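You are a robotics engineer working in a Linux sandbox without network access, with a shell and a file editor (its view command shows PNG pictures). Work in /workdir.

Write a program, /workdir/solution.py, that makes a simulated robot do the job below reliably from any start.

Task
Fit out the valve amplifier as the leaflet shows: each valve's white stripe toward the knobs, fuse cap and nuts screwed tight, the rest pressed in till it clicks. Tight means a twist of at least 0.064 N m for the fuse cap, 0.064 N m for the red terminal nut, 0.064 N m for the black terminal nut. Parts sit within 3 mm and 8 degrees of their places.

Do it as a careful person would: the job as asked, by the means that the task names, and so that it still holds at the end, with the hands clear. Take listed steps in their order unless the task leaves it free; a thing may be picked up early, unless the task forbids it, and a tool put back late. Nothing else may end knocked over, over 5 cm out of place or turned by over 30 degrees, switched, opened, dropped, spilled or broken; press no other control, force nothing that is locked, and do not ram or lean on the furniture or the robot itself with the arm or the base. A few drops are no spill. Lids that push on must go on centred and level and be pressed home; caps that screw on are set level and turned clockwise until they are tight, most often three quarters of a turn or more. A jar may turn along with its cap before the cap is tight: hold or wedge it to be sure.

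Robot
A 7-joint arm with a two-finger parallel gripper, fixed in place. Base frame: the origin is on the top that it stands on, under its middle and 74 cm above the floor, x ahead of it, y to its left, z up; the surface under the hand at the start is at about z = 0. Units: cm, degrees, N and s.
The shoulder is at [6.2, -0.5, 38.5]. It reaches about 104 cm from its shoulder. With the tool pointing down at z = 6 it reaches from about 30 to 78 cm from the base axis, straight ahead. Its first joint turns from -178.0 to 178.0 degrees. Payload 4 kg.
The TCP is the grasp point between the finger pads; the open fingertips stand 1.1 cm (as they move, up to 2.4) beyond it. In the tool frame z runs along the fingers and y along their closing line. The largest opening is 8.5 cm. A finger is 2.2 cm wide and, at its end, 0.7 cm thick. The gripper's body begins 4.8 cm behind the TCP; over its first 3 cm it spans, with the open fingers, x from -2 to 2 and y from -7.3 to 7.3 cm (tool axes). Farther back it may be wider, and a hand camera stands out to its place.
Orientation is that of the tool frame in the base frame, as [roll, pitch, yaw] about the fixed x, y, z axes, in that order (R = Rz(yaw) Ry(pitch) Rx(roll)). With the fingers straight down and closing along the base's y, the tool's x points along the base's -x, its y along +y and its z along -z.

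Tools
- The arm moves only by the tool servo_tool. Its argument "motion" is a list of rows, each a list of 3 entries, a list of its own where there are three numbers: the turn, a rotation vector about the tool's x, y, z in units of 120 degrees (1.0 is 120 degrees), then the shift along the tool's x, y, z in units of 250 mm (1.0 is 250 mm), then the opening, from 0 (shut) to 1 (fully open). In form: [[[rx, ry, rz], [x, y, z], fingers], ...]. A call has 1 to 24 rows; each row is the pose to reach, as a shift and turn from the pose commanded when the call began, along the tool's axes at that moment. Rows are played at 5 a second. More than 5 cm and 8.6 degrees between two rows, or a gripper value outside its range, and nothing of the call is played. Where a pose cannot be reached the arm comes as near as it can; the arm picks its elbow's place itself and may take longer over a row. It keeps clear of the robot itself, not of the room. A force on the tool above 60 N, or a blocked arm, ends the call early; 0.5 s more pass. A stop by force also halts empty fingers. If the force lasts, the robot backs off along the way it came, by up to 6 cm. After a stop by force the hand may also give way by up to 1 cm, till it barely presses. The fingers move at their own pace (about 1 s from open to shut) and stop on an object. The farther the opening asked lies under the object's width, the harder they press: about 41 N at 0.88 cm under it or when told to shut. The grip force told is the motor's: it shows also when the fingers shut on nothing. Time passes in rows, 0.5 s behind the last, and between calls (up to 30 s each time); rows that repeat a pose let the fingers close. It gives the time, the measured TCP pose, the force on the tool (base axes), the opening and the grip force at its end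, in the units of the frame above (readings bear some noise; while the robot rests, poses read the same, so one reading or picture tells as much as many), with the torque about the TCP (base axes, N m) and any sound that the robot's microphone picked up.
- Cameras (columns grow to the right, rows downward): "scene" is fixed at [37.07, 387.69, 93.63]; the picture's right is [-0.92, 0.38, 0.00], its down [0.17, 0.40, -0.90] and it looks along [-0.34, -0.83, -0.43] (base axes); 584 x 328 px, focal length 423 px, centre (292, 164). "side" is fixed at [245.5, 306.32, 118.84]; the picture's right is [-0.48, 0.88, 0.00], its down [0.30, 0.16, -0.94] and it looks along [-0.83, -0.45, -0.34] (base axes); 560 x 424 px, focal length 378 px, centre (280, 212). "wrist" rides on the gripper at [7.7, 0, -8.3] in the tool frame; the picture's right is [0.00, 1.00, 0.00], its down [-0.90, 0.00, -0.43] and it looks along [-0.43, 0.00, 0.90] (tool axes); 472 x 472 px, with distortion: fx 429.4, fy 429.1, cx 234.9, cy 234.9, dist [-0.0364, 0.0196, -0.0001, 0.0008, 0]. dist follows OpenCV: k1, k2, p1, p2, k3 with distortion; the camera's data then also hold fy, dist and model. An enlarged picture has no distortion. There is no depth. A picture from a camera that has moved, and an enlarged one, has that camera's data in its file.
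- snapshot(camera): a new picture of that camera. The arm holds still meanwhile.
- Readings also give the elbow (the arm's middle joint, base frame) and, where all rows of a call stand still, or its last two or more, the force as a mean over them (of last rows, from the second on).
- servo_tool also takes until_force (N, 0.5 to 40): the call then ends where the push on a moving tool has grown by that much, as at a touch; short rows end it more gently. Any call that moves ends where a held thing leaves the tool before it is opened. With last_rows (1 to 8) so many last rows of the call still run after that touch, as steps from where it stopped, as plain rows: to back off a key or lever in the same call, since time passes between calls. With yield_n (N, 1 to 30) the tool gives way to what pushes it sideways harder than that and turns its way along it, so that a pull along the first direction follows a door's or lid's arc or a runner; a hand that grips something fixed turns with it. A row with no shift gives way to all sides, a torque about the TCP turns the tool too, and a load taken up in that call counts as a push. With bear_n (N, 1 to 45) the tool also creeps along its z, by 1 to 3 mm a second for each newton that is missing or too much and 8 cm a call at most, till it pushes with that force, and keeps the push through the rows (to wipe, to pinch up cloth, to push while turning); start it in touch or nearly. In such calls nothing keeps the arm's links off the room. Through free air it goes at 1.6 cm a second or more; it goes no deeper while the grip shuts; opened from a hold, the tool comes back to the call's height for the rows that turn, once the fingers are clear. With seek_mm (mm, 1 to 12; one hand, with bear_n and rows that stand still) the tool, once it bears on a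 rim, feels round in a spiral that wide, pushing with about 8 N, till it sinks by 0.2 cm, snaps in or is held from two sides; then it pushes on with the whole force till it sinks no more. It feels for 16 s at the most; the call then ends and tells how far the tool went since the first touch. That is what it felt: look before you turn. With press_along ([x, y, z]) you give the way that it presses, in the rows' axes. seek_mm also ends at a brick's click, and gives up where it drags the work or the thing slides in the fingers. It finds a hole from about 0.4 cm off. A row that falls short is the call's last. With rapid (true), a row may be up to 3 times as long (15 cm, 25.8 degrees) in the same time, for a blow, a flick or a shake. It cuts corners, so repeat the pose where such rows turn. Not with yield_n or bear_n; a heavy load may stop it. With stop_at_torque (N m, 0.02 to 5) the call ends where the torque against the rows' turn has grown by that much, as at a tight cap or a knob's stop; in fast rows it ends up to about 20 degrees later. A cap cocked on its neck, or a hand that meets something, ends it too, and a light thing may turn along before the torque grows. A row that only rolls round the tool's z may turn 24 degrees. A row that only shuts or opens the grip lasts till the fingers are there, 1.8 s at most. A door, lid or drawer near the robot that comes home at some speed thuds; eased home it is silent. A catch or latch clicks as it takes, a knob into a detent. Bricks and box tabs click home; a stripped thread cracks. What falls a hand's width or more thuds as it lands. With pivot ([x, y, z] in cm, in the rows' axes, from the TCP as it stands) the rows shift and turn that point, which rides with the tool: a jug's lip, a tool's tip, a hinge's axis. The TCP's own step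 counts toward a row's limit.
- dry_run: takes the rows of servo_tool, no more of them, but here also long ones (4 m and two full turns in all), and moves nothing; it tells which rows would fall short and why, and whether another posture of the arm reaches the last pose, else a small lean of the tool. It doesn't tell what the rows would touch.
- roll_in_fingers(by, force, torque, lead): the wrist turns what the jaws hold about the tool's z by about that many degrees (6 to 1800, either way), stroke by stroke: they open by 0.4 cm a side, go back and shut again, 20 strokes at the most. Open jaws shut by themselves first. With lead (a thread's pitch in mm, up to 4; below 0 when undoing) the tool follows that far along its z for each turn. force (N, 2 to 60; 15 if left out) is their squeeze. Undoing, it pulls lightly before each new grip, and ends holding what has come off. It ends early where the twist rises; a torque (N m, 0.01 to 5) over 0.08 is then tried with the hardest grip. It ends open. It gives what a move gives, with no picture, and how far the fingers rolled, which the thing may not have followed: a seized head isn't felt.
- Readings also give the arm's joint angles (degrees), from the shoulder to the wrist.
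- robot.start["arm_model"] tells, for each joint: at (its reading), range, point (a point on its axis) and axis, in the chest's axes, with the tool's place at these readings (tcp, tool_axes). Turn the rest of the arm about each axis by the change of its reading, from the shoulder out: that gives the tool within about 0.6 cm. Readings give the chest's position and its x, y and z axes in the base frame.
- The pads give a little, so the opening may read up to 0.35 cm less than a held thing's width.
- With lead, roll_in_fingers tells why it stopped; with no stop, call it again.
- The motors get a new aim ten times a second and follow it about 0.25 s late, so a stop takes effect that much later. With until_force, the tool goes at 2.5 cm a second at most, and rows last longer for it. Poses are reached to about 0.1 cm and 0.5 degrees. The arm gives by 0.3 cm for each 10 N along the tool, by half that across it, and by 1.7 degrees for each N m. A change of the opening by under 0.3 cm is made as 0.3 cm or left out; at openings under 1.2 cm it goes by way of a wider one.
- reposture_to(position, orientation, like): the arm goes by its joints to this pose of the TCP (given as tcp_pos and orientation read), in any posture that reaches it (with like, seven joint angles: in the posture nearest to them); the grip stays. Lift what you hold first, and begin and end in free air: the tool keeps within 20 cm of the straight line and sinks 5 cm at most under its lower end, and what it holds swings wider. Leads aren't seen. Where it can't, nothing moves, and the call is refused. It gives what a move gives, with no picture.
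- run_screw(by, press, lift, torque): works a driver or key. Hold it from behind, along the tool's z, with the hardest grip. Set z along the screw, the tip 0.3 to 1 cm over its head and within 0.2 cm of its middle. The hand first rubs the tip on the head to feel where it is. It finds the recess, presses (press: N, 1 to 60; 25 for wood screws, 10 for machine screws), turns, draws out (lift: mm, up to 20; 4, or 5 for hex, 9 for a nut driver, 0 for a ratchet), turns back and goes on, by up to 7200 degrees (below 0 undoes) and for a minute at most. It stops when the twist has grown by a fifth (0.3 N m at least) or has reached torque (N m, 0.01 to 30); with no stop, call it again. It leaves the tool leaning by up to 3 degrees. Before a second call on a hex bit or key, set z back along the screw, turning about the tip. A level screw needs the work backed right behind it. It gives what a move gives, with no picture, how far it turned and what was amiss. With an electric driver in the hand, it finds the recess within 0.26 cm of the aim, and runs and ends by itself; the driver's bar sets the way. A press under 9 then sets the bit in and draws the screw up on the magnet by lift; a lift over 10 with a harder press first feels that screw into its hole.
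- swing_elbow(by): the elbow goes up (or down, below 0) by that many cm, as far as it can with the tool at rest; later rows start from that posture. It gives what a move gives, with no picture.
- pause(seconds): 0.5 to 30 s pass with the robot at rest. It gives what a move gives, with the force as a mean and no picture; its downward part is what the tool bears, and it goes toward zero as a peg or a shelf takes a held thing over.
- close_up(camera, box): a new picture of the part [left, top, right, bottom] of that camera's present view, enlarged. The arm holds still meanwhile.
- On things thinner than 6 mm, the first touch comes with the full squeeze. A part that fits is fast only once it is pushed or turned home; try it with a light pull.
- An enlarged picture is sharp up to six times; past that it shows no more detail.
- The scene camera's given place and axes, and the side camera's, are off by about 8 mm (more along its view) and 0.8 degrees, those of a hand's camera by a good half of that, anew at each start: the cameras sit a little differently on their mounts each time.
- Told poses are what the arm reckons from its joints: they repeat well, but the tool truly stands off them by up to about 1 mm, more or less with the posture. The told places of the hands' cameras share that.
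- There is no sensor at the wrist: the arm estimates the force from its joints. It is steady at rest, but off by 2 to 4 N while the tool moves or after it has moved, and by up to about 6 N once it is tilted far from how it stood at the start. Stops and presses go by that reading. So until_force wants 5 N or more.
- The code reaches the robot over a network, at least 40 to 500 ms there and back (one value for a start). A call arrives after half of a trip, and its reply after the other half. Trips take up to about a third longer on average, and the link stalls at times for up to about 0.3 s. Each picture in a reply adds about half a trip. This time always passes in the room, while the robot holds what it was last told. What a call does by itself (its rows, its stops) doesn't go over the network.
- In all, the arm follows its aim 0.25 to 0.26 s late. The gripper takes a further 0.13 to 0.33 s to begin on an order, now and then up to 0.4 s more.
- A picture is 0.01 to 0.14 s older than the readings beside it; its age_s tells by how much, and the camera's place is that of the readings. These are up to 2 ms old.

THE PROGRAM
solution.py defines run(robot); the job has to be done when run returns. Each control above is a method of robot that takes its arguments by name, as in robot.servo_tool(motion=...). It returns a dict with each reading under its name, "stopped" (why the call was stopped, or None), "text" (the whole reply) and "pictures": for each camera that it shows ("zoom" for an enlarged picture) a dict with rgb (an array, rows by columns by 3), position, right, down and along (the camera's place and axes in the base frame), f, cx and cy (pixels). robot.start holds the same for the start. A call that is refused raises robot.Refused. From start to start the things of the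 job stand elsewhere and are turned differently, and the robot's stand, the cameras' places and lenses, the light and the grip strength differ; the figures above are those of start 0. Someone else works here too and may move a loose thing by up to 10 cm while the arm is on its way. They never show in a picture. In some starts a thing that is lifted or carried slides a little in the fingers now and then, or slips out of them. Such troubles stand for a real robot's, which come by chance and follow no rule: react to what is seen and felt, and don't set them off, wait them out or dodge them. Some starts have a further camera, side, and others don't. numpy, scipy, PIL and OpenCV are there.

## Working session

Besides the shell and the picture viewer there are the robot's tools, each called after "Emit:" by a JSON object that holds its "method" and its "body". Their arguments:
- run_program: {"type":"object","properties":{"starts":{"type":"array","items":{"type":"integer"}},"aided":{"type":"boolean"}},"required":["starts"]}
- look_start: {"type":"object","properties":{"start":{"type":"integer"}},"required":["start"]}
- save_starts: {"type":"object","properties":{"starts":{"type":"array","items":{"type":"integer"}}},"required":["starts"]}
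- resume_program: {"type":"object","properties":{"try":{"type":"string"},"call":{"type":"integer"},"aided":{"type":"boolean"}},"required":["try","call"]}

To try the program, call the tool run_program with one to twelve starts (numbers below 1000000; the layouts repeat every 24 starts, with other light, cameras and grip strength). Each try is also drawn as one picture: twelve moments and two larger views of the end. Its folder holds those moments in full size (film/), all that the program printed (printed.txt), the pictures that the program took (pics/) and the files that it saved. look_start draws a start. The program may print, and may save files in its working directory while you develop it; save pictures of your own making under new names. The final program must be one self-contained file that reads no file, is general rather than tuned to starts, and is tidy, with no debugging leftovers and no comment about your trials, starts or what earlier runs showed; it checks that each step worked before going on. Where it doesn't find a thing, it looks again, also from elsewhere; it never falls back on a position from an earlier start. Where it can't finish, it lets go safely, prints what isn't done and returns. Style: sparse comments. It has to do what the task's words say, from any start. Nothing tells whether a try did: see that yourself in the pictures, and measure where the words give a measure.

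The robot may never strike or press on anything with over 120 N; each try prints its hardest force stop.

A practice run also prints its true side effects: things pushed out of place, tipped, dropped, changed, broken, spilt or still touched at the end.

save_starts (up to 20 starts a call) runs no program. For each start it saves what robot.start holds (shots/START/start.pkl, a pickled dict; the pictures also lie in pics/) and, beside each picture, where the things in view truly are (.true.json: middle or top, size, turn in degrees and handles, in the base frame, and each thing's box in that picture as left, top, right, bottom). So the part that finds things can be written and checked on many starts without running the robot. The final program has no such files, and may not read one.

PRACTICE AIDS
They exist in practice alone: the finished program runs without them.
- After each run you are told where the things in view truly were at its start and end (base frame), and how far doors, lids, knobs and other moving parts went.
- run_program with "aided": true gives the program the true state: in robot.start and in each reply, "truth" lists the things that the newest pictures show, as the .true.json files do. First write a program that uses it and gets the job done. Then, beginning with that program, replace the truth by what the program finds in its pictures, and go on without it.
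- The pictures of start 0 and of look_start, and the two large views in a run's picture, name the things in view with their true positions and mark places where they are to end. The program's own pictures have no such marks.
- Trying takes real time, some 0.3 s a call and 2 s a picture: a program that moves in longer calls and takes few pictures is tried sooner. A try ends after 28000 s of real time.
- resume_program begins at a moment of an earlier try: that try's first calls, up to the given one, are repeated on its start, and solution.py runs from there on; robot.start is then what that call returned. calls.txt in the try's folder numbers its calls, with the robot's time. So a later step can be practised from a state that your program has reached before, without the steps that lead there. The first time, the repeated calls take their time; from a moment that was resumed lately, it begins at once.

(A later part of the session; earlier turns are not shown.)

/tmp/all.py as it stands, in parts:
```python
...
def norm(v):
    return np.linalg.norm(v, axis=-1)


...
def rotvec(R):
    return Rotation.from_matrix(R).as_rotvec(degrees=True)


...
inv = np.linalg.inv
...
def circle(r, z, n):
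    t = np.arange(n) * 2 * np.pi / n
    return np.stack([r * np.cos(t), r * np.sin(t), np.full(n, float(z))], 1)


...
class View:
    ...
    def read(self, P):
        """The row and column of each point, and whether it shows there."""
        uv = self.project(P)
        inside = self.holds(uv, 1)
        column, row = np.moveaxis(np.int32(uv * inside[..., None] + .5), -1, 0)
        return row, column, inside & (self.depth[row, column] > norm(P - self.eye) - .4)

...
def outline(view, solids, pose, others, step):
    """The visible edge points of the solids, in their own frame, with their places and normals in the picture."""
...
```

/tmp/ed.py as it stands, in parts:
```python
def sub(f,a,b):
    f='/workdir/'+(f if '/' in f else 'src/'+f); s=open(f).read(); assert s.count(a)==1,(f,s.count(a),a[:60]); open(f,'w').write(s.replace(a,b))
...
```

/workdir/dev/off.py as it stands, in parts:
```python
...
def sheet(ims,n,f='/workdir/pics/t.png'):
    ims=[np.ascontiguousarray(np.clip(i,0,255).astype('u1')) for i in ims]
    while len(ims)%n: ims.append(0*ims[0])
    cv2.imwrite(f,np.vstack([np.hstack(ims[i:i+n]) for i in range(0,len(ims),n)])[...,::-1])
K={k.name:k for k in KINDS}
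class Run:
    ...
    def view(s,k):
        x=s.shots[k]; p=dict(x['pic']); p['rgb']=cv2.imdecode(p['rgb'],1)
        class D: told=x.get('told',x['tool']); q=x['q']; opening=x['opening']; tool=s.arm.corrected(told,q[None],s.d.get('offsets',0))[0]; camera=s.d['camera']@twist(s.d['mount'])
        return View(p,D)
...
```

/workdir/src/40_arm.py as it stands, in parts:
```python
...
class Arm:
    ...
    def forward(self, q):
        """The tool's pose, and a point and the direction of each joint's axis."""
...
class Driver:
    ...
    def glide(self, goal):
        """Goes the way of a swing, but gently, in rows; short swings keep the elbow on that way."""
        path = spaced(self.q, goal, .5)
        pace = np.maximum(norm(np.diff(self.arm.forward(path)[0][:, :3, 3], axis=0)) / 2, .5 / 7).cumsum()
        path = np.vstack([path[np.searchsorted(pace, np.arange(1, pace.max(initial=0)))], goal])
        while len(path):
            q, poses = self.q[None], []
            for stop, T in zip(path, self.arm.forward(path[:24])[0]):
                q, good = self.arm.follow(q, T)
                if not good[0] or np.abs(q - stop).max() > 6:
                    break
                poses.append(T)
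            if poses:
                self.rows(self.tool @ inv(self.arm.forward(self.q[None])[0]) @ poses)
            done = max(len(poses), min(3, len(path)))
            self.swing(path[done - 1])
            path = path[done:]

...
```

```bash
cd /workdir && cat src/80_job.py dev/dbg.py dev/ev.sh dev/sec.sh dev/off.py dev/ed.py dev/build.sh
```

```text
# ---------------------------------------------------------------- the job

def get_to_know(drive):
    world = drive.world
    drive.line(raised(drive.tool, max(0, 40 - drive.tool[2, 3])))
    amp, view = find_amplifier(drive)
    world.furnish(amp)
    views = [view]
    calibrate(drive, views)
    world.furnish(world.amp.pose)
    bench = survey(drive) + survey(drive, 45)
    for reach in (.6, .3):
        fit_mount(drive, views + bench, reach)
    world.furnish(world.amp.pose)
    views = views[:3] + bench
    world.wood = wood_shade(views, world)
    for view in views:
        view.shut_out([STAND, world.amp])
        view.weigh(world.wood)
    find_fixtures(world, views)
    rate(world, views)
    find_holder(world, views)
    rescan(world, views, np.zeros(3), 200)
    world.explored = True


def look_everywhere(drive):
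    world, views = drive.world, survey(drive) + survey(drive, 45)
    rate(world, views)
    find_holder(world, views)
    rescan(world, views, np.zeros(3), 200)


def look_round(drive, place):
    drive.aim(place * [1, 1, 0], 40, *from_above())
    rescan(drive.world, [drive.picture()], place, 16)


def find_fallen(drive):
    """Looks for a part that has slipped out: where that happened, and everywhere if it isn't there."""
    world = drive.world
    (kind, place), world.fallen = world.fallen, None
    before = [p for p in world.parts if p.kind is kind]
    with suppress(Trouble):
        look_round(drive, place)
    if sum(p.kind is kind for p in world.parts) <= len(before):
        look_everywhere(drive)
    for part in world.parts:
        part.score += part.kind is kind and all(norm(part.middle - p.middle) > 2 for p in before)


def fetch(drive, kind):
    """A loose part of that kind, measured closely. Looks round where it was and then everywhere, if need be."""
    world, vain, surveys = drive.world, [], 0

    def misses(part, radius):
        return sum(norm(part.middle - place) < radius for place in vain)

    def promise(part):
        return part.score + 2 * (part.kind is kind) + .5 * bool(misses(part, 14)) - 3 * misses(part, 2.5)

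    for _ in range(16):
        guess = max((p for p in world.parts if not p.seat and misses(p, 2.5) < 2 + surveys
                     and (p.kind is kind or p.kind is LOOKALIKES.get(kind) and not p.checked)), key=promise, default=None)
        if not guess:
            if surveys == 2:
                break
            if surveys:
                world.tumbled.add(kind)
            look_everywhere(drive)
            surveys += 1
        elif not (part := examine(drive, guess, kind)):
            vain.append(guess.middle)
            look_round(drive, guess.middle)
        elif part.kind is kind:
            return part
    raise Missing(f"no {kind.name} is in sight")


def make_room(drive, part):
    """Puts one of the part's neighbours aside."""
    gaps = {p: part.distance(apply(p.pose, p.kind.hull), 9).min() for p in drive.world.parts if p is not part and not p.seat}
    for guess in sorted(gaps, key=gaps.get)[:3]:
        if gaps[guess] < 7 and (other := examine(drive, guess, guess.kind)) and (way := detour(drive, other)):
            take(drive, other, way)
            return set_down(drive, way)
    raise Trouble(f"no way to grip the {part.kind.name}")


def advance(drive, kind, place, tries):
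    """Takes a part to its seat, or nearer to it."""
    world = drive.world
    part = next((p for p in world.parts if p.kind is kind and p.seat == place), None) or fetch(drive, kind)
    seat = Part(kind, world.amp.pose @ frame((*place, kind.home)))
    seat.seat = place

    def direct(limit):
        return plan(drive, part, [seat], limit + 4 * tries) if part.keyed or not kind.keyed else None

    limit = np.inf if part.seat or kind is FUSE else 20 if part.tilt < 45 else 7
    way = direct(limit) or detour(drive, part, tries) or direct(np.inf)
    if not way:
        return make_room(drive, part)
    take(drive, part, way)
    (fit if way.goal is seat else set_down)(drive, way)


def recover(drive):
    """Gets the hand empty and into free air."""
    world, part = drive.world, drive.held
    if part and not part.seat:
        with suppress(Trouble):
            drive.rise(CLEAR)
            has_slid(drive)
            spots = open_spots(world, None)
            upright = [Part(part.kind, frame(spot)) for spot in spots]
            if way := replan(drive, upright) or replan(drive, lying_at(world, part, spots)):
                set_down(drive, way)
        if drive.held:
            with suppress(Trouble):
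                lower(drive, down_by(drive, apply(drive.tool, drive.load()[0])[:, 2].min() + .5), 6)
    with suppress(Trouble):
        if drive.held:
            let_go(drive, min(part.width + .8, OPEN))
        elif drive.opening > drive.asked + .2:
            drive.grip(min(drive.opening + 1.2, OPEN))
        drive.rise(CLEAR + 2)


def steps_left(world):
    return [(kind, place) for kind, place in STEPS if not any(p.kind is kind and p.seat == place and p.fast for p in world.parts)]


def work(drive):
    tries = 0
    while (steps := steps_left(drive.world)) and tries < 12:
        try:
            if drive.world.fallen:
                find_fallen(drive)
            advance(drive, *steps[0], tries)
        except Missing:
            raise
        except Trouble as trouble:
            note_trouble(drive, trouble)
            drive.whim += 1
            if drive.whim > 1:
                drive.world.tumbled.add(steps[0][0])
            recover(drive)
            if isinstance(trouble, Shifted):
                follow_amplifier(drive)
        tries += 1
        if steps_left(drive.world) != steps:
            tries = drive.whim = 0


def run(robot):
    drive = Driver(robot, World())
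    try:
        get_to_know(drive)
        work(drive)
    except Trouble as trouble:
        print(f"Stopped: {trouble}.")
    recover(drive)
    with suppress(Trouble):
        drive.rise(CLEAR + 12)
        if drive.world.explored:
            drive.aim(drive.world.at(0, -3, DECK), 46, *from_above())
    if steps := steps_left(drive.world):
        print("Not done:", ", ".join(kind.name for kind, _ in steps))
import pickle as _pk, time as _tm, traceback as _tb
np.set_printoptions(precision=2,suppress=True,linewidth=200)
_S=dict(shots=[],t0=_tm.time(),log=None,drive=None,calls=0,truth=[],depth=0)
def L(*a):
    if _S['log'] is None: _S['log']=open('log.txt','w')
    print('[%d c%d p%d]'%(_tm.time()-_S['t0'],_S['calls'],len(_S['shots'])),*[round(float(x),2) if isinstance(x,(float,np.floating)) else x for x in a],file=_S['log'],flush=True)
class _R:
    def __init__(s,r): s.r=r; s.Refused=r.Refused; s.start=r.start
    def __getattr__(s,n):
        f=getattr(s.r,n)
        def g(**k):
            try: r=f(**k)
            except s.Refused as e: 
                d=_S['drive']
                if n!='reposture_to': L('REFUSED',n,str(e)[:200])
                elif np.abs(d.q-k['like']).max()<15:
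                    T=d.arm.forward(np.array([k['like']]))[0][0]; D=inv(d.tool)@T
                    t=s.r.dry_run(motion=[[(rotvec(D[:3,:3])/120).tolist(),(D[:3,3]/25).tolist(),min(1,d.asked/OPEN)]])['text']
                    L('REFUSED',d.q.round(),np.round(k['like']),d.tool[:3,3].round(),np.round(k['position']),T[:3,2],t[:30].replace('\n',' '),str(e)[:200])
                raise
            _S['calls']+=1; d=_S['drive']
            if n=='close_up':
                p=dict(r['pictures']['zoom']); p['rgb']=cv2.imencode('.jpg',p['rgb'],[1,97])[1]
                _S['shots'].append(dict(pic=p,told=d.told,tool=d.tool,opening=d.opening,q=d.q,truth=r.get('truth'),held=d.held and (d.held.kind.name,d.held.grasp),parts=[(q.kind.name,q.pose,q.seat) for q in d.world.parts],call=_S['calls']))
                _S['truth']=r.get('truth') or []
            else:
                ex=[l[:150] for l in r['text'].split('\n') if l.split(':')[0] not in('time_s','tcp_pos','orientation','contact_force','ft_torque','opening','grip_force','joint angles','elbow','chest position','chest axes') and not l.startswith(('joints allow','mean','stops so far','hardest press'))]
                hp=[l for l in r['text'].split('\n') if 'hardest' in l]
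                if hp!=_S.get('hp') and hp: _S['hp']=hp; L('  HP',*[h[:120] for h in hp])
                if n=='dry_run': L('   dry_run',r['text'][:80])
                elif ex or (set(k)-{'motion','position','orientation','like'} and r['stopped']): L('    ',n,{a:b for a,b in k.items() if a in('until_force','bear_n')},r['tcp_pos'],'F',r['contact_force'],'w',r['opening'],*ex)
            return r
        return g
def _tr(part):
    T=[t for t in _S['truth'] if t['name']==part.kind.name]
    if T:
        t=min(T,key=lambda t:norm(part.middle-t['centre'])); return 'err',part.middle-t['centre'],'tilt',round(part.tilt,1),t['tilt'],'yaw',round(heading(part.pose[:3,0]),1),t['yaw']
    return (part.middle,round(part.tilt,1))
def _wrap(name,after):
    f=globals()[name]
    def g(*a,**k):
        r=f(*a,**k); after(r,*a,**k); return r
    globals()[name]=g
def _pl(p,*a,**k):
    if p: L(' plan %.1f'%p.cost,'goal',p.goal.pose[:3,3],round(p.goal.tilt),'hold',p.hold.tool[:3,3],'lean %d/%d'%(angle(p.taking.tool[:3,2],-EZ),angle(p.leaving.tool[:3,2],-EZ)),'open',p.taking.opening-p.hold.width,p.leaving.opening-p.hold.width)
_wrap('plan',_pl)
_wrap('examine',lambda r,d,g,k:L('EXAMINE',k.name,g.middle,*(('score',r.score,*_tr(r),r.keyed) if r else ['NONE'])))
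_wrap('refit',lambda r,w,p,v,s,l,t:L('   refit',p.kind.name,s,'share',r,*_tr(p)))
_wrap('stripe_angle',lambda r,p,v:L('   stripe',r and np.array(r)))
_wrap('take',lambda r,d,p,pl:L(' took w',d.opening,pl.hold.width))
_wrap('sight_amplifier',lambda r,d:L('  amp shift',apply(r@inv(d.world.amp.pose),d.held.middle*[1,1,0])-d.held.middle*[1,1,0]))
_wrap('feel_in',lambda r,d,k,h,s:L('  felt in',d.tool[:3,3]-h[:3,3],'F',d.force,d.heard))
_wrap('replan',lambda r,d,g:L(' replan',r and r.cost))
_wrap('free_turn',lambda r,*a:L('  free turn',np.array(r)))
_wrap('get_to_know',lambda r,d:L('KNOWN',d.mount,d.offsets,[round((s.centre-s.extent)[k],1) for k,s in enumerate(d.world.walls.solids[:2])],[(p.kind.name,p.middle.round().tolist(),round(p.tilt),round(float(p.score),2)) for p in d.world.parts]))
def note_slip(x,best,still):
    p=_S['drive'].held; L('  inhand SLID' if best>still+.06 else '  inhand',x*[1,15,1],best,still,len(p.imprint.points),*_tr(p))
def note_mouth(p,d,u): L('  mouth',p.kind.name,np.array(d),u)
def note_turn(d,t,s,a,h): L('   turned',t,d.tool[2,3],s and round(a),'h',h)
def note_press(d): L('   press',d.held and d.held.kind.name,d.tool[2,3],d.force[2],d.heard)
def note_fit(d,p,way,done):
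    d.picture(p.middle,p.kind.height+6); g=Part(p.kind,way.goal.pose); L('FITTED',p.kind.name,done,'dz',p.pose[2,3]-g.pose[2,3],*_tr(g))
def note_trouble(d,t): L('TROUBLE',str(t)[:200])
import os as _os,glob as _gl,io as _io,zlib as _zl
class _P(_pk.Pickler):
    def persistent_id(s,o):
        if isinstance(o,Kind): return ('K',o.name)
        if isinstance(o,_R): return ('R',)
        if type(o) in (Part,Body,World,Clutter,Round,Block,Arm,View,Driver,Imprint) : return None
        if isinstance(o,type) and o.__name__ in globals() and globals()[o.__name__] is o: return ('T',o.__name__)
class _U(_pk.Unpickler):
    def persistent_load(s,p): return [k for k in KINDS if k.name==p[1]][0] if p[0]=='K' else _S['R'] if p[0]=='R' else globals()[p[1]]
class _Late(BaseException): pass
_adv=advance
def advance(d,kind,place,tries):
    if _tm.time()-_S['t0']>globals().get('LIMIT',9000): raise _Late()
    b=_io.BytesIO(); _P(b).dump(d); open('ck%04d'%_S['calls'],'wb').write(_zl.compress(b.getvalue(),1)); L('STEP',kind.name,place)
    return _adv(d,kind,place,tries)
_run=run; _D=Driver.__init__
def _init(s,robot,world):
    if globals().get('RESUME'):
        r,c=RESUME; d=_U(_io.BytesIO(_zl.decompress(open(_gl.glob('/workdir/runs/%s/ck%04d'%(r,c))[0],'rb').read()))).load()
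        s.__dict__.update(d.__dict__)
        if not hasattr(s,'offsets'): s.offsets=np.zeros(7); s.told_camera=s.camera; s.camera=s.camera@twist(s.mount); s.first.pose=np.eye(4); s.world.leaflet.solids=LEAFLET
        s.note(robot.start); _S['calls']=c
        for p in s.world.parts: p.solids=p.kind.solids
        for a,b in World().__dict__.items(): s.world.__dict__.setdefault(a,b)
        globals()['get_to_know']=lambda d:None
    else: _D(s,robot,world)
    _S['drive']=s
Driver.__init__=_init
def run(robot):
    _S['R']=_R(robot)
    try: _run(_S['R'])
    except (Exception,_Late): L(_tb.format_exc()); print(_tb.format_exc()[-60:])
    finally:
        d=_S['drive']; L('END'); _pk.dump(dict(shots=_S['shots'],mount=d.mount,offsets=d.offsets,camera=d.told_camera,amp=d.world.amp and d.world.amp.pose,wood=d.world.wood,leaflet=d.world.leaflet and d.world.leaflet.pose,holder=d.world.holder and d.world.holder.pose,start={k:v for k,v in robot.start.items() if k!='pictures'}),open('data.pkl','wb'))
#!/bin/bash
# usage: dev/ev.sh run start [tail n] [pattern]
grep -E "${4:-DROP|TROUBLE|FITTED|EXAMINE|Error|END|SLID}" /workdir/runs/$1_start$2/log.txt | sed 's/  */ /g; s/^\[[0-9]* c[0-9]* /[/; s/ score [0-9.]*//; s/ yaw.*//; s/EXAMINE/EX/; s/ True dz.*//; s/transformer //; s/terminal //; s/; the commanded.*//; s/stopped in row [0-9]*: //; s/ err \[ *-\?0\.[01]\?[0-9]\? *-\?0\.[01]\?[0-9]\? *-\?0\.[01]\?[0-9]\? *\]//; s/\(\.[0-9]\)[0-9]/\1/g' | tail -${3:-30} | cut -c1-140
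#!/bin/bash
# usage: dev/sec.sh run start from-regex lines [exclude-regex] [width]
sed -e 's/the force on the tool changed by as much as was asked.*/touch/; s/  */ /g; s/stops so far[^N]*N//; s/transformer //; s/terminal //; s/servo_tool //; s/until_force/uf/; s/stopped in row [0-9]*: //' /workdir/runs/$1_start$2/log.txt | sed -n "/$3/,\$p" | grep -v -E "${5:-press |turned |stripe|amp shift}" | head -$4 | sed 's/^\[[0-9]* /[/' | cut -c1-${6:-150}
import glob,pickle,sys,time,os
for f in sorted(glob.glob('/workdir/src/*.py')): exec(compile(open(f).read(),f,'exec'))
np.set_printoptions(precision=2,suppress=True,linewidth=170)
RUN={int(d.split('start')[1]):d for d in glob.glob('/workdir/runs/018_*')+glob.glob('/workdir/runs/019_*')+glob.glob('/workdir/runs/020_*')}
def load(n,cal=True):
    d=pickle.load(open(RUN[n]+'/data.pkl','rb')); m=np.zeros(6)
    if cal: d['amp'],m=pickle.load(open('/workdir/dev/cal.pkl','rb'))[n]
    d['mount']=m
    T=[]
    for t in d['truth']:
        if not any(u['name']==t['name'] and norm(np.subtract(u['centre'],t['centre']))<1 for u in T): T.append(t)
    d['truth']=T
    return d
def sheet(ims,n,f='/workdir/pics/t.png'):
    ims=[np.ascontiguousarray(np.clip(i,0,255).astype('u1')) for i in ims]
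    while len(ims)%n: ims.append(0*ims[0])
    cv2.imwrite(f,np.vstack([np.hstack(ims[i:i+n]) for i in range(0,len(ims),n)])[...,::-1])
K={k.name:k for k in KINDS}
class Run:
    def __init__(s,r):
        s.dir=glob.glob('/workdir/runs/%s*'%r)[0]; s.d=pickle.load(open(s.dir+'/data.pkl','rb')); s.shots=s.d['shots']; x=s.shots[0]; p=x['pic']
        s.d.setdefault('camera',inv(x['tool'])@frame(p['position'],Rotation.from_matrix(np.array([p['right'],p['down'],p['along']]).T).as_matrix()))
        s.arm=Arm(s.d['start'])
    def view(s,k):
        x=s.shots[k]; p=dict(x['pic']); p['rgb']=cv2.imdecode(p['rgb'],1)
        class D: told=x.get('told',x['tool']); q=x['q']; opening=x['opening']; tool=s.arm.corrected(told,q[None],s.d.get('offsets',0))[0]; camera=s.d['camera']@twist(s.d['mount'])
        return View(p,D)
    def world(s,k):
        d=s.d; w=World(); w.furnish(d['amp']); w.fence(43.3,38.3); w.wood=d['wood']; w.leaflet.pose=d['leaflet']; w.explored=True
        w.holder=None if d['holder'] is None else Body(HOLDER,d['holder'])
        for a,T,seat in s.shots[k]['parts']:
            w.parts.append(Part(K[a],T)); w.parts[-1].seat=seat
        return w
    def drive(s,k):
        class R: start=dict(s.d['start'],pictures=pickle.load(open('/workdir/shots/0/start.pkl','rb'))['pictures'])
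        d=Driver(R,s.world(k)); d.q,d.tool,d.opening=s.shots[k]['q'],s.shots[k]['tool'],s.shots[k]['opening']; d.told=s.shots[k].get('told',d.tool); d.told_camera=s.d['camera']; d.adjust(s.d['mount'],s.d.get('offsets',np.zeros(7)),[]); return d
    def show(s,ks,n=4,size=380,over=True,gain=1):
        ims=[]
        for k in ks:
            v=s.view(k); im=np.ascontiguousarray(cv2.resize(np.float32(v.rgb)*gain,(size,size))); x=s.shots[k]
            if over:
                for a,T in [(a,T) for a,T,_ in x['parts']]+([(x['held'][0],x['tool']@x['held'][1])] if x['held'] else []):
                    for p in outline(v,K[a].solids,T,[],.5)[1]: cv2.circle(im,tuple(np.int32(p*size/v.rgb.shape[0])),1,(255,255,0),-1)
            cv2.putText(im,str(k),(4,16),0,.55,(0,255,0),2); ims.append(im)
        sheet(ims,n)
import io,zlib
def ck(run,call=None):
    f=sorted(glob.glob('/workdir/runs/%s/ck*'%run)); f=f[-1] if call is None else [x for x in f if int(x[-4:])<=call][-1]
    class U(pickle.Unpickler):
        def persistent_load(s,p): return K[p[1]] if p[0]=='K' else None if p[0]=='R' else globals()[p[1]]
    d=U(io.BytesIO(zlib.decompress(open(f,'rb').read()))).load()
    for p in d.world.parts: p.solids=p.kind.solids
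    for a,b in World().__dict__.items(): d.world.__dict__.setdefault(a,b)
    return d
def note_slip(*a): note_slip.last=a
def note_mouth(p,d,u): print("  mouth",np.array(d),u)
def sub(f,a,b):
    f='/workdir/'+(f if '/' in f else 'src/'+f); s=open(f).read(); assert s.count(a)==1,(f,s.count(a),a[:60]); open(f,'w').write(s.replace(a,b))
def fn(f,start,end,new):
    f='/workdir/'+(f if '/' in f else 'src/'+f); s=open(f).read(); assert s.count(start)==1,(f,s.count(start),start); i=s.index(start); j=s.index(end,i+len(start)) if end else len(s); open(f,'w').write(s[:i]+new+s[j:])
#!/bin/bash
# usage: dev/build.sh [extra files]
cd /workdir; cat src/*.py "$@" > /tmp/all.py
python3 - "$@" <<'P'
import glob,sys
parts=[open(f).read().strip('\n') for f in sorted(glob.glob('/workdir/src/*.py'))+sys.argv[1:]]
open('/workdir/solution.py','w').write('\n\n\n'.join(parts)+'\n')
P
python3 -m py_compile solution.py; rm -rf __pycache__
```

```bash
cd /workdir && for s in 97 98 99 100 101 102 103 106 109 111; do echo $s $(grep -c REFUSED runs/039_start$s/log.txt) $(grep -c "no free way" runs/039_start$s/log.txt) $(grep -c TROUBLE runs/039_start$s/log.txt); done; grep -n -B6 -m2 "no free way" runs/039_start102/log.txt | cut -c1-330
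```

```text
97 7 6 7
98 5 5 6
99 1 1 4
100 2 5 18
101 4 4 9
102 10 10 10
103 11 7 8
106 18 18 19
109 18 16 18
111 0 0 1
118-[700 c430 p79]    refit black terminal nut 0.5 share 0.29 [ 17.25 -48.47   1.68] 0.0
119-[700 c430 p79] EXAMINE fuse cap [ 17.09 -48.47   1.15] score 1.02 err [ 0.08 -0.   -0.05] tilt 0.0 0 yaw 0.0 -56.0 False
120-[703 c430 p79]  plan 1.9 goal [36.91  2.73  7.18] 0 hold [0.31 0.   3.05] lean 9/9 open 2.2 2.2
121-[712 c435 p80]    refit fuse cap 0.2 share 0.98 err [ 0.08  0.01 -0.05] tilt 0.0 0 yaw 0.0 -56.0
122-[716 c441 p81]  took w 2.16 2.2
123-[728 c448 p81] REFUSED servo_tool row 4 steps farther than a row can; nothing moved
124:[728 c448 p81] TROUBLE no free way there
--
271-[1653 c912 p113]    refit small knob 0.15 share 0.19 err [-8.36  0.17  0.03] tilt 0.0 0 yaw 0.0 39.0
272-[1653 c912 p113] EXAMINE large knob [  3.26 -23.46   0.92] score 1.07 err [-0.03 -0.04  0.04] tilt 0.0 0 yaw 0.0 59.0 False
273-[1654 c912 p113]  plan 2.9 goal [29.34 -4.84  5.93] 0 hold [0.34 0.   2.9 ] lean 10/9 open 2.2 2.2
274-[1661 c916 p114]    refit large knob 0.2 share 0.94 err [ 0.04 -0.01  0.03] tilt 0.0 0 yaw 0.0 59.0
275-[1666 c925 p115]  took w 3.28 3.38
276-[1669 c927 p115] REFUSED servo_tool row 1 steps farther than a row can; nothing moved
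277:[1669 c927 p115] TROUBLE no free way there
```

```bash
cd /workdir && python3 - <<'E'
exec(open('dev/ed.py').read())
sub('40_arm.py','''        pace = np.maximum(norm(np.diff(self.arm.forward(path)[0][:, :3, 3], axis=0)) / 2, .5 / 7).cumsum()
''','''        T = self.arm.forward(path)[0]
        D = inv(T[:-1]) @ T[1:]
        pace = np.maximum(np.maximum(norm(D[:, :3, 3]) / 2, norm(rotvec(D[:, :3, :3])) / 6), .5 / 7).cumsum()
''')
E
grep -h REFUSED runs/039_*/log.txt | sed 's/^\[[^]]*\]//; s/row [0-9]*/row N/' | cut -c1-90 | sort | uniq -c | sort -rn | head -8; grep -h TROUBLE runs/039_*/log.txt | sed 's/^\[[^]]*\]//' | cut -c1-90 | sort | uniq -c | sort -rn; grep -n "STEP valve shield" runs/039_start98/log.txt
```

```text
     76  REFUSED servo_tool row N steps farther than a row can; nothing moved
     72  TROUBLE no free way there
      9  TROUBLE the grip on the fuse failed
      4  TROUBLE the transformer cover has moved
      3  TROUBLE the valve shield slipped out
      2  TROUBLE the large knob slipped out
      2  TROUBLE no way to grip the fuse
      1  TROUBLE the transformer cover slipped out
      1  TROUBLE the transformer cover doesn't go in
      1  TROUBLE the red terminal nut has moved
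      1  TROUBLE the fuse slipped out
      1  TROUBLE the fuse cap isn't tight
      1  TROUBLE the capacitor slipped out
      1  TROUBLE the capacitor has moved
      1  TROUBLE the amplifier isn't where it was
443:[2408 c1364 p176] STEP valve shield (-13.2, -0.4)
464:[2478 c1405 p183] STEP valve shield (13.2, -0.4)
```

```bash
cd /workdir && sed -n 443,500p runs/039_start98/log.txt | sed 's/the force on the tool changed by as much as was asked.*/touch/; s/  */ /g' | cut -c1-200
```

```text
[2408 c1364 p176] STEP valve shield (-13.2, -0.4)
[2418 c1370 p178] refit valve shield 0.5 share 0.88 err [ 0.03 0.09 -0.03] tilt 90.0 90 yaw 152.6 -145.0
[2418 c1370 p178] refit valve shield 0.15 share 0.89 err [ 0.03 0.09 -0.05] tilt 90.0 90 yaw 126.0 -145.0
[2418 c1370 p178] mouth valve shield [ 0. -0.03] 1
[2418 c1370 p178] refit valve shield 0.5 share 0.88 err [ 0.03 0.09 -0.03] tilt 90.0 90 yaw 136.3 -145.0
[2418 c1370 p178] refit valve shield 0.15 share 0.89 err [ 0.03 0.09 -0.05] tilt 90.0 90 yaw 125.5 -145.0
[2418 c1370 p178] EXAMINE valve shield [31.07 16.33 2.05] score 1.03 err [ 0.03 0.09 -0.05] tilt 90.0 90 yaw 125.5 -145.0 False
[2419 c1370 p178] plan 5.6 goal [40.96 -2.4 5.62] 0 hold [-0.37 0. 7.84] lean 60/29 open 2.2 2.2
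[2427 c1374 p179] refit valve shield 0.2 share 1.0 err [-0.03 0.08 -0.05] tilt 90.0 90 yaw 125.5 -145.0
[2433 c1381 p180] took w 4.07 4.1
[2449 c1390 p181] inhand [-0.16 1.12 -0.1 ] 0.38 0.36 290 err [ 0.07 0.04 -0.03] tilt 0.6 1 yaw 165.1 -20.0
[2451 c1391 p182] amp shift [-0.05 -0.03 0.02]
[2458 c1395 p182] felt in [0.04 0.08 0.02] F [2.2 0.6 4.1] 
[2461 c1396 p182] press valve shield 13.51 9.1 
[2463 c1397 p182] press valve shield 13.5 13.7 
[2466 c1398 p182] press valve shield 13.5 16.0 
[2468 c1399 p182] press valve shield 13.49 20.5 
[2471 c1400 p182] press valve shield 13.48 25.6 
[2473 c1401 p182] servo_tool {} [41.3, -2.52, 13.38] F [-2.8, 0.7, 28.0] w 4.07 heard: snap
[2473 c1401 p182] press valve shield 13.4 28.0 snap
[2478 c1405 p183] FITTED valve shield True dz 0.0 err [0.06 0. 0.02] tilt 0.0 0 yaw -135.1 -21.0
[2478 c1405 p183] STEP valve shield (13.2, -0.4)
[2485 c1410 p185] refit valve shield 0.5 share 0.93 err [ 0.05 0.06 -0.08] tilt 89.6 90 yaw -84.3 -82.0
[2485 c1410 p185] refit valve shield 0.15 share 0.93 err [ 0.05 0.06 -0.06] tilt 90.0 90 yaw -171.5 -82.0
[2485 c1410 p185] mouth valve shield [0.14 0. ] 1
[2485 c1410 p185] refit valve shield 0.5 share 0.89 err [ 0.06 0.05 -0.08] tilt 90.4 90 yaw 92.0 -82.0
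[2485 c1410 p185] refit valve shield 0.15 share 0.91 err [ 0.06 0.06 -0.05] tilt 90.0 90 yaw 6.7 -82.0
[2485 c1410 p185] EXAMINE valve shield [72.06 -9.04 2.05] score 1.03 err [ 0.06 0.06 -0.05] tilt 90.0 90 yaw 6.7 -82.0 False
[2485 c1410 p185] plan 6.9 goal [ 22.27 -21.05 5.62] 0 hold [-0.53 0. 7.73] lean 44/44 open 2.2 2.2
[2491 c1414 p186] refit valve shield 0.2 share 0.97 err [ 0.01 0.07 -0.05] tilt 90.0 90 yaw 6.8 -82.0
[2498 c1423 p187] took w 4.07 4.1
[2517 c1436 p188] inhand SLID [ 0.77 1.35 -0.2 ] 0.39 0.23 300 err [ 0.01 -0.01 -0.03] tilt 0.1 0 yaw -14.8 -15.0
[2517 c1436 p188] replan 4.47
[2522 c1440 p189] inhand [0.02 0.08 0.01] 0.43 0.43 300 err [ 0.65 -0.24 -0.43] tilt 0.3 1 yaw -14.7 -15.0
[2523 c1441 p190] amp shift [-0.03 0.03 0. ]
[2532 c1444 p190] servo_tool {'until_force': 7} [22.28, -21.07, 14.84] F [3.1, -0.5, 2.5] w 4.07 heard: pop stopped in row 19: touch
[2533 c1445 p191] inhand [-0. 2.47 -0.06] 0.27 0.23 300 err [ 0.67 -0.21 -0.41] tilt 0.8 0 yaw -14.9 -15.0
[2538 c1446 p191] servo_tool {'bear_n': 10} [22.32, -21.06, 14.83] F [2.1, 0.7, 2.2] w 4.07 the tool went since the first touch: [0.03, -0.01, 0.0] heard: snap stopped in row 3: it sank and bears agai
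[2538 c1446 p191] felt in [ 0.22 -0.07 1.06] F [2.1 0.7 2.2] popsnap
[2542 c1449 p192] FITTED valve shield True dz 0.0 err [ 0.47 -0.15 -1.48] tilt 0.0 0 yaw -135.1 -15.0
[2542 c1449 p192] STEP medium valve (0.0, -0.4)
[2552 c1455 p194] refit medium valve 0.5 share 0.77 err [ 0.02 0.05 -0.03] tilt 88.2 88 yaw 16.8 106.0
[2552 c1455 p194] refit medium valve 0.15 share 0.78 err [ 0.03 0.04 -0. ] tilt 88.0 88 yaw 16.6 106.0
[2552 c1455 p194] EXAMINE medium valve [50.11 16.04 1.84] score 0.94 err [ 0.03 0.04 -0. ] tilt 88.0 88 yaw 16.6 106.0 False
[2552 c1455 p194] plan 3.0 goal [44.66 23.34 0. ] 0 hold [1.2 0. 7.15] lean 28/59 open 2.2 2.2
[2557 c1459 p195] refit medium valve 0.2 share 0.85 err [0.07 0.05 0. ] tilt 88.0 88 yaw 16.9 106.0
[2563 c1468 p196] took w 3.66 3.74
[2584 c1487 p197] inhand [-0.03 0.07 0.03] 0.43 0.42 339 err [-0.01 0.02 0.16] tilt 0.3 1 yaw 125.9 -144.0
[2588 c1491 p197] servo_tool {'until_force': 6} [45.24, 22.37, 7.21] F [0.8, -0.8, 3.1] w 3.66 stopped in row 5: touch
[2590 c1493 p197] STEP medium valve (0.0, -0.4)
[2597 c1498 p199] refit medium valve 0.5 share 0.85 err [-0.08 -0. 0.05] tilt 0.7 0 yaw 125.9 -144.0
[2597 c1498 p199] refit medium valve 0.15 share 0.83 err [-0.09 0. 0.02] tilt 0.0 0 yaw 125.9 -144.0
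[2597 c1498 p199] refit medium valve 0.1 share 0.84 err [-0.06 -0.01 0.06] tilt 0.0 0 yaw 125.9 -144.0
[2597 c1498 p199] stripe None
[2600 c1500 p200] refit medium valve 0.1 share 0.91 err [0.01 0.04 0.06] tilt 0.0 0 yaw 125.9 -144.0
[2600 c1500 p200] stripe [90.68 19.41]
[2600 c1500 p200] EXAMINE medium valve [44.61 23.35 5.14] score 0.96 err [-0.09 0. 0.02] tilt 0.0 0 yaw -143.4 -144.0 True
[2600 c1500 p200] plan 1.1 goal [ 31.61 -11.72 5.97] 0 hold [-0. 0. 7.24] lean 0/0 open 2.2 2.2
```

```bash
cd /workdir && cat dev/timp.py | head -40; grep -h "inhand" runs/0{28,32,39}_*/log.txt | wc -l; python3 - <<'E'
import glob,re,numpy as np
for f in sorted(glob.glob('/workdir/runs/0[23][0-9]_*/log.txt')):
    if int(f.split('/')[3][:3])<28: continue
    kind=None
    for l in open(f):
        if 'STEP' in l: kind=l.split('STEP')[1].split('(')[0].strip()
        if 'inhand' in l and 'err' in l:
            x=[float(a) for a in re.findall(r'-?\d+\.\d*',re.search(r'inhand[^[]*\[([^\]]*)\]',l).group(1))]
            e=[float(a) for a in re.findall(r'-?\d+\.\d*',re.search(r'err \[([^\]]*)\]',l).group(1))]
            if 'SLID' in l or np.linalg.norm(e)>.3: print(f.split('/')[3],kind[-10:],re.sub(' +',' ',l[l.index('p'):l.index('yaw')]))
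E
```

```text
exec(open('/workdir/dev/off.py').read())
if os.environ.get('X'): exec(open(os.environ['X']).read())
out=[]
for r in sys.argv[1:]:
    R=Run(r); ref=None
    for k,s in enumerate(R.shots):
        if not s['held']: ref=None; continue
        v=R.view(k)
        if ref is None or ref[0]!=s['held'][0]:
            p=Part(K[s['held'][0]],s['tool']@s['held'][1]); ref=(s['held'][0],s['held'][1],Imprint(p,v),v.f); continue
        if abs(v.f/ref[3]-1)>.05 or (r,k) in [('028_start24',k) for k in (30,31,33,34,75,76)]+[('028_start38',34),('028_start38',35)]: continue
        T=s['tool']@ref[1]; ref[2].find(T,v); x,b,st=note_slip.last; ref[2].find(raised(T,.55),v); y,b2,st2=note_slip.last
        out.append((ref[0],norm(x),b,st,norm(y-.55*unit(v.tool[2,:3]*[-1,0,-1])),b2,st2,r,k))
pickle.dump(out,open('/tmp/imp%s.pkl'%sys.argv[1][-2:],'wb'))
719
028_start24 rmer cover p31] inhand SLID [-0.02 0. 0.57] 0.5 0.3 346 err [-0.08 0.09 0.61] tilt 0.2 0 
028_start24 rmer cover p34] inhand SLID [-0.01 -0.38 0.56] 0.45 0.32 346 err [-0.09 0.04 0.54] tilt 0.4 0 
028_start24 capacitor p59] inhand SLID [0.15 0. 0.09] 0.75 0.35 386 err [-0.03 0.02 0.08] tilt 0.3 0 
028_start24 capacitor p76] inhand SLID [0.03 0.3 0.35] 0.63 0.25 302 err [0. 0.01 0.21] tilt 0.3 0 
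028_start24 fuse p84] inhand SLID [ 0.63 -31.05 1.45] 0.58 0.31 54 err [-0.01 0. 0.01] tilt 0.0 0 
028_start24 fuse p85] inhand [0.66 2.1 1.54] 0.6 0.55 54 err [-0.17 0.4 -1.14] tilt 0.3 31 
028_start29 rmer cover p31] inhand SLID [-0.03 0.22 0.3 ] 0.65 0.49 292 err [ 0.01 -0.12 -0.02] tilt 0.1 0 
028_start29 rmer cover p32] inhand [ 0. 0. -0.06] 0.68 0.68 292 err [ 0.05 -0.06 -0.34] tilt 0.3 1 
028_start29 capacitor p51] inhand SLID [0.2 0.38 0.1 ] 0.67 0.25 388 err [0.01 0.02 0.01] tilt 0.2 0 
028_start29 capacitor p63] inhand SLID [-0.19 -9.3 -0.55] 0.48 0.34 354 err [ 0.05 -0.04 -0.01] tilt 0.3 0 
028_start29 capacitor p64] inhand [0.01 1.8 0.07] 0.52 0.5 354 err [-0.19 0.6 0.18] tilt 9.4 0 
028_start29 capacitor p65] inhand [0.01 6. 0.33] 0.65 0.6 354 err [0.03 0.6 0.19] tilt 0.2 9 
028_start29 fuse cap p84] inhand SLID [-0.38 1.42 0.47] 0.5 0.34 313 err [-0.03 0.09 0.01] tilt 0.1 0 
028_start29 fuse cap p85] inhand [-0.26 1.42 0.3 ] 0.44 0.42 313 err [ 0.38 0.12 -0.44] tilt 0.0 1 
028_start31 capacitor p50] inhand SLID [-0.18 0. -0.08] 0.57 0.19 391 err [ 0.06 -0.02 -0.15] tilt 0.2 0 
028_start31 fuse p74] inhand SLID [ 1.77 -26.03 1.96] 0.63 0.25 51 err [ 0.12 -0.11 -0.01] tilt 0.1 0 
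028_start31 fuse p75] inhand [-0.6 1.57 1.4 ] 0.6 0.57 51 err [ 0.03 -1.89 -1.08] tilt 0.0 26 
028_start31 fuse cap p129] inhand SLID [ 1.25 -24.68 2.24] 0.3 0.14 355 err [0.03 0.02 0.01] tilt 0.1 0 
028_start31 fuse cap p130] inhand SLID [-1.84 0.22 2.37] 0.27 0.08 355 err [-0.55 1.8 -1.54] tilt 0.0 25 
028_start31 fuse cap p131] inhand [-0.21 -7.42 1.4 ] 0.24 0.21 355 err [-0.31 1.14 -4.48] tilt 0.3 24 
028_start33 capacitor p45] inhand SLID [0.11 0.38 0.09] 0.74 0.6 355 err [ 0.15 0.04 -0.06] tilt 89.5 89 
028_start33 capacitor p50] inhand SLID [0.14 0.22 0.1 ] 0.69 0.28 385 err [-0.02 0.04 0.01] tilt 0.2 0 
028_start33 mall valve p136] inhand SLID [-0.23 -0.52 -0.01] 0.47 0.26 350 err [-0.07 0.07 0.18] tilt 0.1 1 
028_start33 dium valve p168] inhand [-0.11 5.25 0.01] 0.21 0.18 364 err [-0.29 0.34 -0.07] tilt 0.1 7 
028_start33 dium valve p176] inhand [ 0.02 -0.45 -0.06] 0.41 0.4 347 err [ 0.08 -0.01 -0.31] tilt 0.1 2 
028_start35 mall valve p154] inhand SLID [-0.22 -0.07 0. ] 0.55 0.32 343 err [ 0.02 -0.03 0.19] tilt 0.3 1 
028_start37 capacitor p50] inhand [-0.01 -0.15 0.01] 0.79 0.79 339 err [-0.03 -0.05 -0.31] tilt 0.4 1 
028_start37 fuse p69] inhand SLID [ 1.52 -28.05 1.2 ] 0.79 0.46 41 err [-0.05 0.12 0.08] tilt 0.7 1 
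028_start37 fuse p70] inhand [ 0.1 -0.22 -0.1 ] 0.84 0.72 41 err [-0.77 0.67 -0.55] tilt 0.1 28 
028_start38 rmer cover p35] inhand SLID [-0.12 1.58 0.58] 0.31 0.18 352 err [-0.02 0. 0.38] tilt 0.2 0 
028_start38 capacitor p67] inhand SLID [0.09 0.07 0.16] 0.61 0.27 383 err [-0.1 0.01 0.06] tilt 0.1 0 
030_start48 mall valve p36] inhand [0. 0. 0.01] 0.35 0.35 338 err [ 0.12 -0.05 -0.53] tilt 0.0 1 
030_start48 rmer cover p82] inhand SLID [ 0.09 3.08 -0.09] 0.48 0.39 349 err [ 0.02 -0.03 -0.01] tilt 0.2 0 
030_start49 arge valve p113] inhand [-0.92 0.15 0.39] 0.12 0.1 369 err [ 0.05 -0.3 3.03] tilt 0.1 19 
030_start51 lve shield p36] inhand [-0. -0.15 0. ] 0.52 0.52 339 err [ 0.23 0.68 -0.22] tilt 0.3 0 
030_start53 lve shield p76] inhand SLID [-0.08 0.3 -1.38] 0.36 0.09 367 err [ 0.01 -0. -1.45] tilt 0.1 0 
032_start32 rmer cover p31] inhand SLID [ 0.48 -5.55 1.03] 0.49 0.17 340 err [-0.01 -0.1 1.07] tilt 0.2 3 
032_start32 capacitor p51] inhand SLID [ 0.01 -0.3 0.48] 0.66 0.23 327 err [-0.13 -0.12 0.39] tilt 0.3 0 
032_start32 rminal nut p86] inhand SLID [ 0.06 -13.13 -0.09] 0.5 0.43 320 err [-0.12 0.02 0.05] tilt 0.5 0 
032_start32 lve shield p152] inhand SLID [-0.14 -0.22 -0.14] 0.58 0.35 348 err [-0.05 -0.07 -0.2 ] tilt 0.3 0 
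032_start32 lve shield p159] inhand [ 0.71 -3.22 -0.32] 0.12 0.07 347 err [ 1.52 -0.93 -0.81] tilt 0.3 61 
032_start32 arge valve p189] inhand SLID [0.14 3.75 0.28] 0.31 0.23 368 err [ 0.44 -0.25 0.04] tilt 0.3 4 
032_start32 arge valve p217] inhand SLID [0.3 0.9 0.45] 0.42 0.16 340 err [0.05 0.13 0.46] tilt 0.5 0 
032_start36 rmer cover p38] inhand SLID [-0.41 -8.25 1.89] 0.46 0.35 348 err [-0.01 0.06 -0.11] tilt 0.2 0 
032_start36 rmer cover p39] inhand [-0.66 0. 1.26] 0.49 0.48 348 err [-0.24 -0.25 -1.93] tilt 0.3 8 
032_start36 rmer cover p41] inhand [-0.67 0. 1.24] 0.53 0.51 348 err [-0.29 -0.29 -1.91] tilt 0.4 8 
032_start36 capacitor p47] inhand SLID [-0.02 2.03 -0.03] 0.64 0.56 328 err [ 0.07 -0.04 -0. ] tilt 90.0 88 
032_start36 fuse cap p79] inhand SLID [-0.14 0.45 -0.1 ] 0.19 0.09 371 err [-0.05 -0.03 -0.33] tilt 0.4 1 
032_start36 mall valve p149] inhand SLID [-0.03 0.15 -0.18] 0.51 0.42 329 err [-0.06 0.06 -0.21] tilt 0.4 0 
032_start36 lve shield p182] inhand [ 0.06 0.45 -0. ] 0.47 0.47 383 err [ 0.23 -0.37 0.04] tilt 0.5 5 
032_start36 lve shield p189] inhand SLID [ 0.28 -1.2 -0.01] 0.43 0.22 336 err [ 0.38 -0.24 -0.46] tilt 0.1 2 
032_start36 arge valve p222] inhand SLID [ 0.05 -0.15 0.37] 0.47 0.36 347 err [0.01 0.05 0.44] tilt 0.2 0 
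032_start41 arge valve p196] inhand [ 0.01 -0.22 0. ] 0.3 0.29 399 err [ 0.35 -0.03 0.02] tilt 0.1 4 
032_start42 capacitor p57] inhand SLID [-0.03 0. 0.51] 0.67 0.2 352 err [0.02 0.11 0.37] tilt 0.1 0 
032_start42 lve shield p170] inhand SLID [-0.82 3.53 -0.09] 0.26 0.14 214 err [ 0.01 -0.06 0.01] tilt 89.9 90 
032_start42 lve shield p171] inhand [ 0.03 1.12 -0.16] 0.33 0.31 214 err [ 0.02 0.04 -0.9 ] tilt 0.1 4 
032_start72 capacitor p63] inhand SLID [-0.2 3. 0.28] 0.51 0.33 399 err [-0.07 -0.01 0.17] tilt 90.0 86 
032_start72 small knob p141] inhand SLID [ 0.06 -2.77 -0.03] 0.62 0.53 350 err [ 0.03 0.03 -0.04] tilt 0.4 3 
032_start72 mall valve p177] inhand SLID [ 0. 2.1 -0.36] 0.38 0.27 362 err [ 0.07 -0.04 -0.36] tilt 0.2 2 
032_start75 capacitor p45] inhand SLID [-0.17 4.28 0.2 ] 0.6 0.34 362 err [-0.07 -0.01 0.25] tilt 89.8 85 
032_start75 capacitor p51] inhand SLID [ 0.12 -1.8 0.85] 0.25 0.1 335 err [0.19 0.2 0.61] tilt 0.2 2 
039_start101 rmer cover p31] inhand SLID [ 0. -0.45 0.41] 0.39 0.27 348 err [-0.01 0.06 0.28] tilt 0.6 0 
039_start101 rmer cover p47] inhand SLID [-0.37 -6.22 1.7 ] 0.41 0.3 336 err [ 0.02 0.03 -0.04] tilt 0.4 0 
039_start101 rmer cover p48] inhand [-0.26 -0.07 0.54] 0.45 0.42 336 err [ 0.07 -0.24 -1.8 ] tilt 0.1 6 
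039_start101 rmer cover p50] inhand [-0.6 0. 1.2] 0.4 0.38 336 err [ 0.06 -0.3 -1.75] tilt 0.1 6 
039_start101 rmer cover p51] inhand SLID [-0.4 -1.65 0.03] 0.45 0.38 336 err [-0.05 -0.28 -1.75] tilt 1.0 4 
039_start101 rmer cover p52] inhand SLID [-0.21 -0.97 -0.12] 0.53 0.35 336 err [-0.08 0.01 -1.49] tilt 0.1 7 
039_start101 rmer cover p53] inhand [-0.14 -0.07 0.27] 0.53 0.53 336 err [-0.34 0.03 -1.5 ] tilt 0.1 8 
039_start101 capacitor p91] inhand SLID [-0.13 0.08 0.18] 0.57 0.43 377 err [0.02 0.06 0.03] tilt 0.2 0 
039_start101 fuse cap p143] inhand SLID [-0.1 0.22 -0.12] 0.28 0.13 323 err [ 0.07 -0.03 -0.28] tilt 0.2 0 
039_start101 mall valve p214] inhand SLID [ 0.01 1.95 -0.4 ] 0.38 0.26 385 err [ 0.05 -0. -0.37] tilt 0.2 3 
039_start103 rmer cover p37] inhand SLID [0. 0. 0.5] 0.42 0.22 342 err [-0.02 0.1 0.48] tilt 0.2 0 
039_start103 rmer cover p45] inhand SLID [ 0.07 -1.05 0.53] 0.4 0.24 347 err [0.02 0.04 0.48] tilt 0.2 1 
039_start103 arge valve p256] inhand SLID [ 0.03 -0.15 0.32] 0.46 0.28 395 err [-0.01 0.11 0.39] tilt 0.3 0 
039_start109 large knob p163] inhand SLID [-0.17 0.6 -0.06] 0.57 0.18 325 err [ 0.08 -0.05 -0.03] tilt 0.3 2 
039_start109 mall valve p274] inhand SLID [-0.17 -0.6 -0.2 ] 0.42 0.21 393 err [-0.02 -0.01 -0.27] tilt 0.3 1 
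039_start111 lve shield p179] inhand SLID [-0.07 4.27 -0.1 ] 0.48 0.24 363 err [ 0.03 -0.04 -0.08] tilt 0.6 3 
039_start111 arge valve p218] inhand SLID [-0.06 1.05 -0.1 ] 0.41 0.32 377 err [-0.11 0.14 0.04] tilt 0.1 1 
039_start97 fuse p75] inhand SLID [-0.1 -3.6 0.15] 0.34 0.26 180 err [ 0.06 0.03 -0.06] tilt 0.7 1 
039_start98 rmer cover p44] inhand SLID [-0.06 0. 0.69] 0.41 0.24 341 err [ 0.08 -0.03 0.72] tilt 0.3 0 
039_start98 fuse cap p84] inhand SLID [-0.31 1.35 -0.52] 0.3 0.0 93 err [ 0.05 -0.02 -0.16] tilt 0.1 0 
039_start98 fuse cap p85] inhand [-0.1 -0.97 0.09] 0.26 0.25 93 err [-0.1 -0.21 0.28] tilt 0.1 2 
039_start98 fuse cap p87] inhand [-0.1 -0.97 0.09] 0.25 0.25 93 err [ 0.31 -0.2 0.38] tilt 0.4 2 
039_start98 lve shield p188] inhand SLID [ 0.77 1.35 -0.2 ] 0.39 0.23 300 err [ 0.01 -0.01 -0.03] tilt 0.1 0 
039_start98 lve shield p189] inhand [0.02 0.08 0.01] 0.43 0.43 300 err [ 0.65 -0.24 -0.43] tilt 0.3 1 
039_start98 lve shield p191] inhand [-0. 2.47 -0.06] 0.27 0.23 300 err [ 0.67 -0.21 -0.41] tilt 0.8 0 
039_start98 dium valve p203] inhand SLID [-0.05 0.22 0.47] 0.46 0.29 343 err [ 0.07 -0.01 0.4 ] tilt 0.2 0 
039_start98 arge valve p228] inhand SLID [ 0.03 -0.22 0.21] 0.47 0.38 319 err [0.11 0.03 0.28] tilt 0.1 0 
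039_start99 capacitor p68] inhand SLID [ 0.26 -0.15 0.37] 0.36 0.16 353 err [0.08 0.04 0.31] tilt 0.3 1 
039_start99 mall valve p196] inhand SLID [ 0.07 2.03 -0.08] 0.47 0.37 335 err [ 0.08 -0.08 -0.14] tilt 0.2 3 
039_start99 arge valve p267] inhand SLID [-0.06 1.87 0.27] 0.36 0.27 369 err [0.11 0.04 0.27] tilt 0.3 2 
```

```bash
cd /workdir && export OMP_NUM_THREADS=1 OPENBLAS_NUM_THREADS=1 && cat > /tmp/a.py <<'E'
exec(open('/workdir/dev/off.py').read())
ims=[]
for r,ks in (('039_start98',(186,187)),('039_start101',(45,46)),('032_start36',(36,37)),('039_start98',(82,83))):
    R=Run(r)
    for k in ks:
        v=R.view(k); x=R.shots[k]; im=np.ascontiguousarray(cv2.resize(v.rgb,(360,360)))
        if x['held']:
            for p in outline(v,K[x['held'][0]].solids,x['tool']@x['held'][1],[],.4)[1]: cv2.circle(im,tuple(np.int32(p*360/v.rgb.shape[0])),1,(255,255,0),-1)
        ims.append(im)
sheet(ims,4)
E
python3 /tmp/a.py
```

```text
(no output)
```

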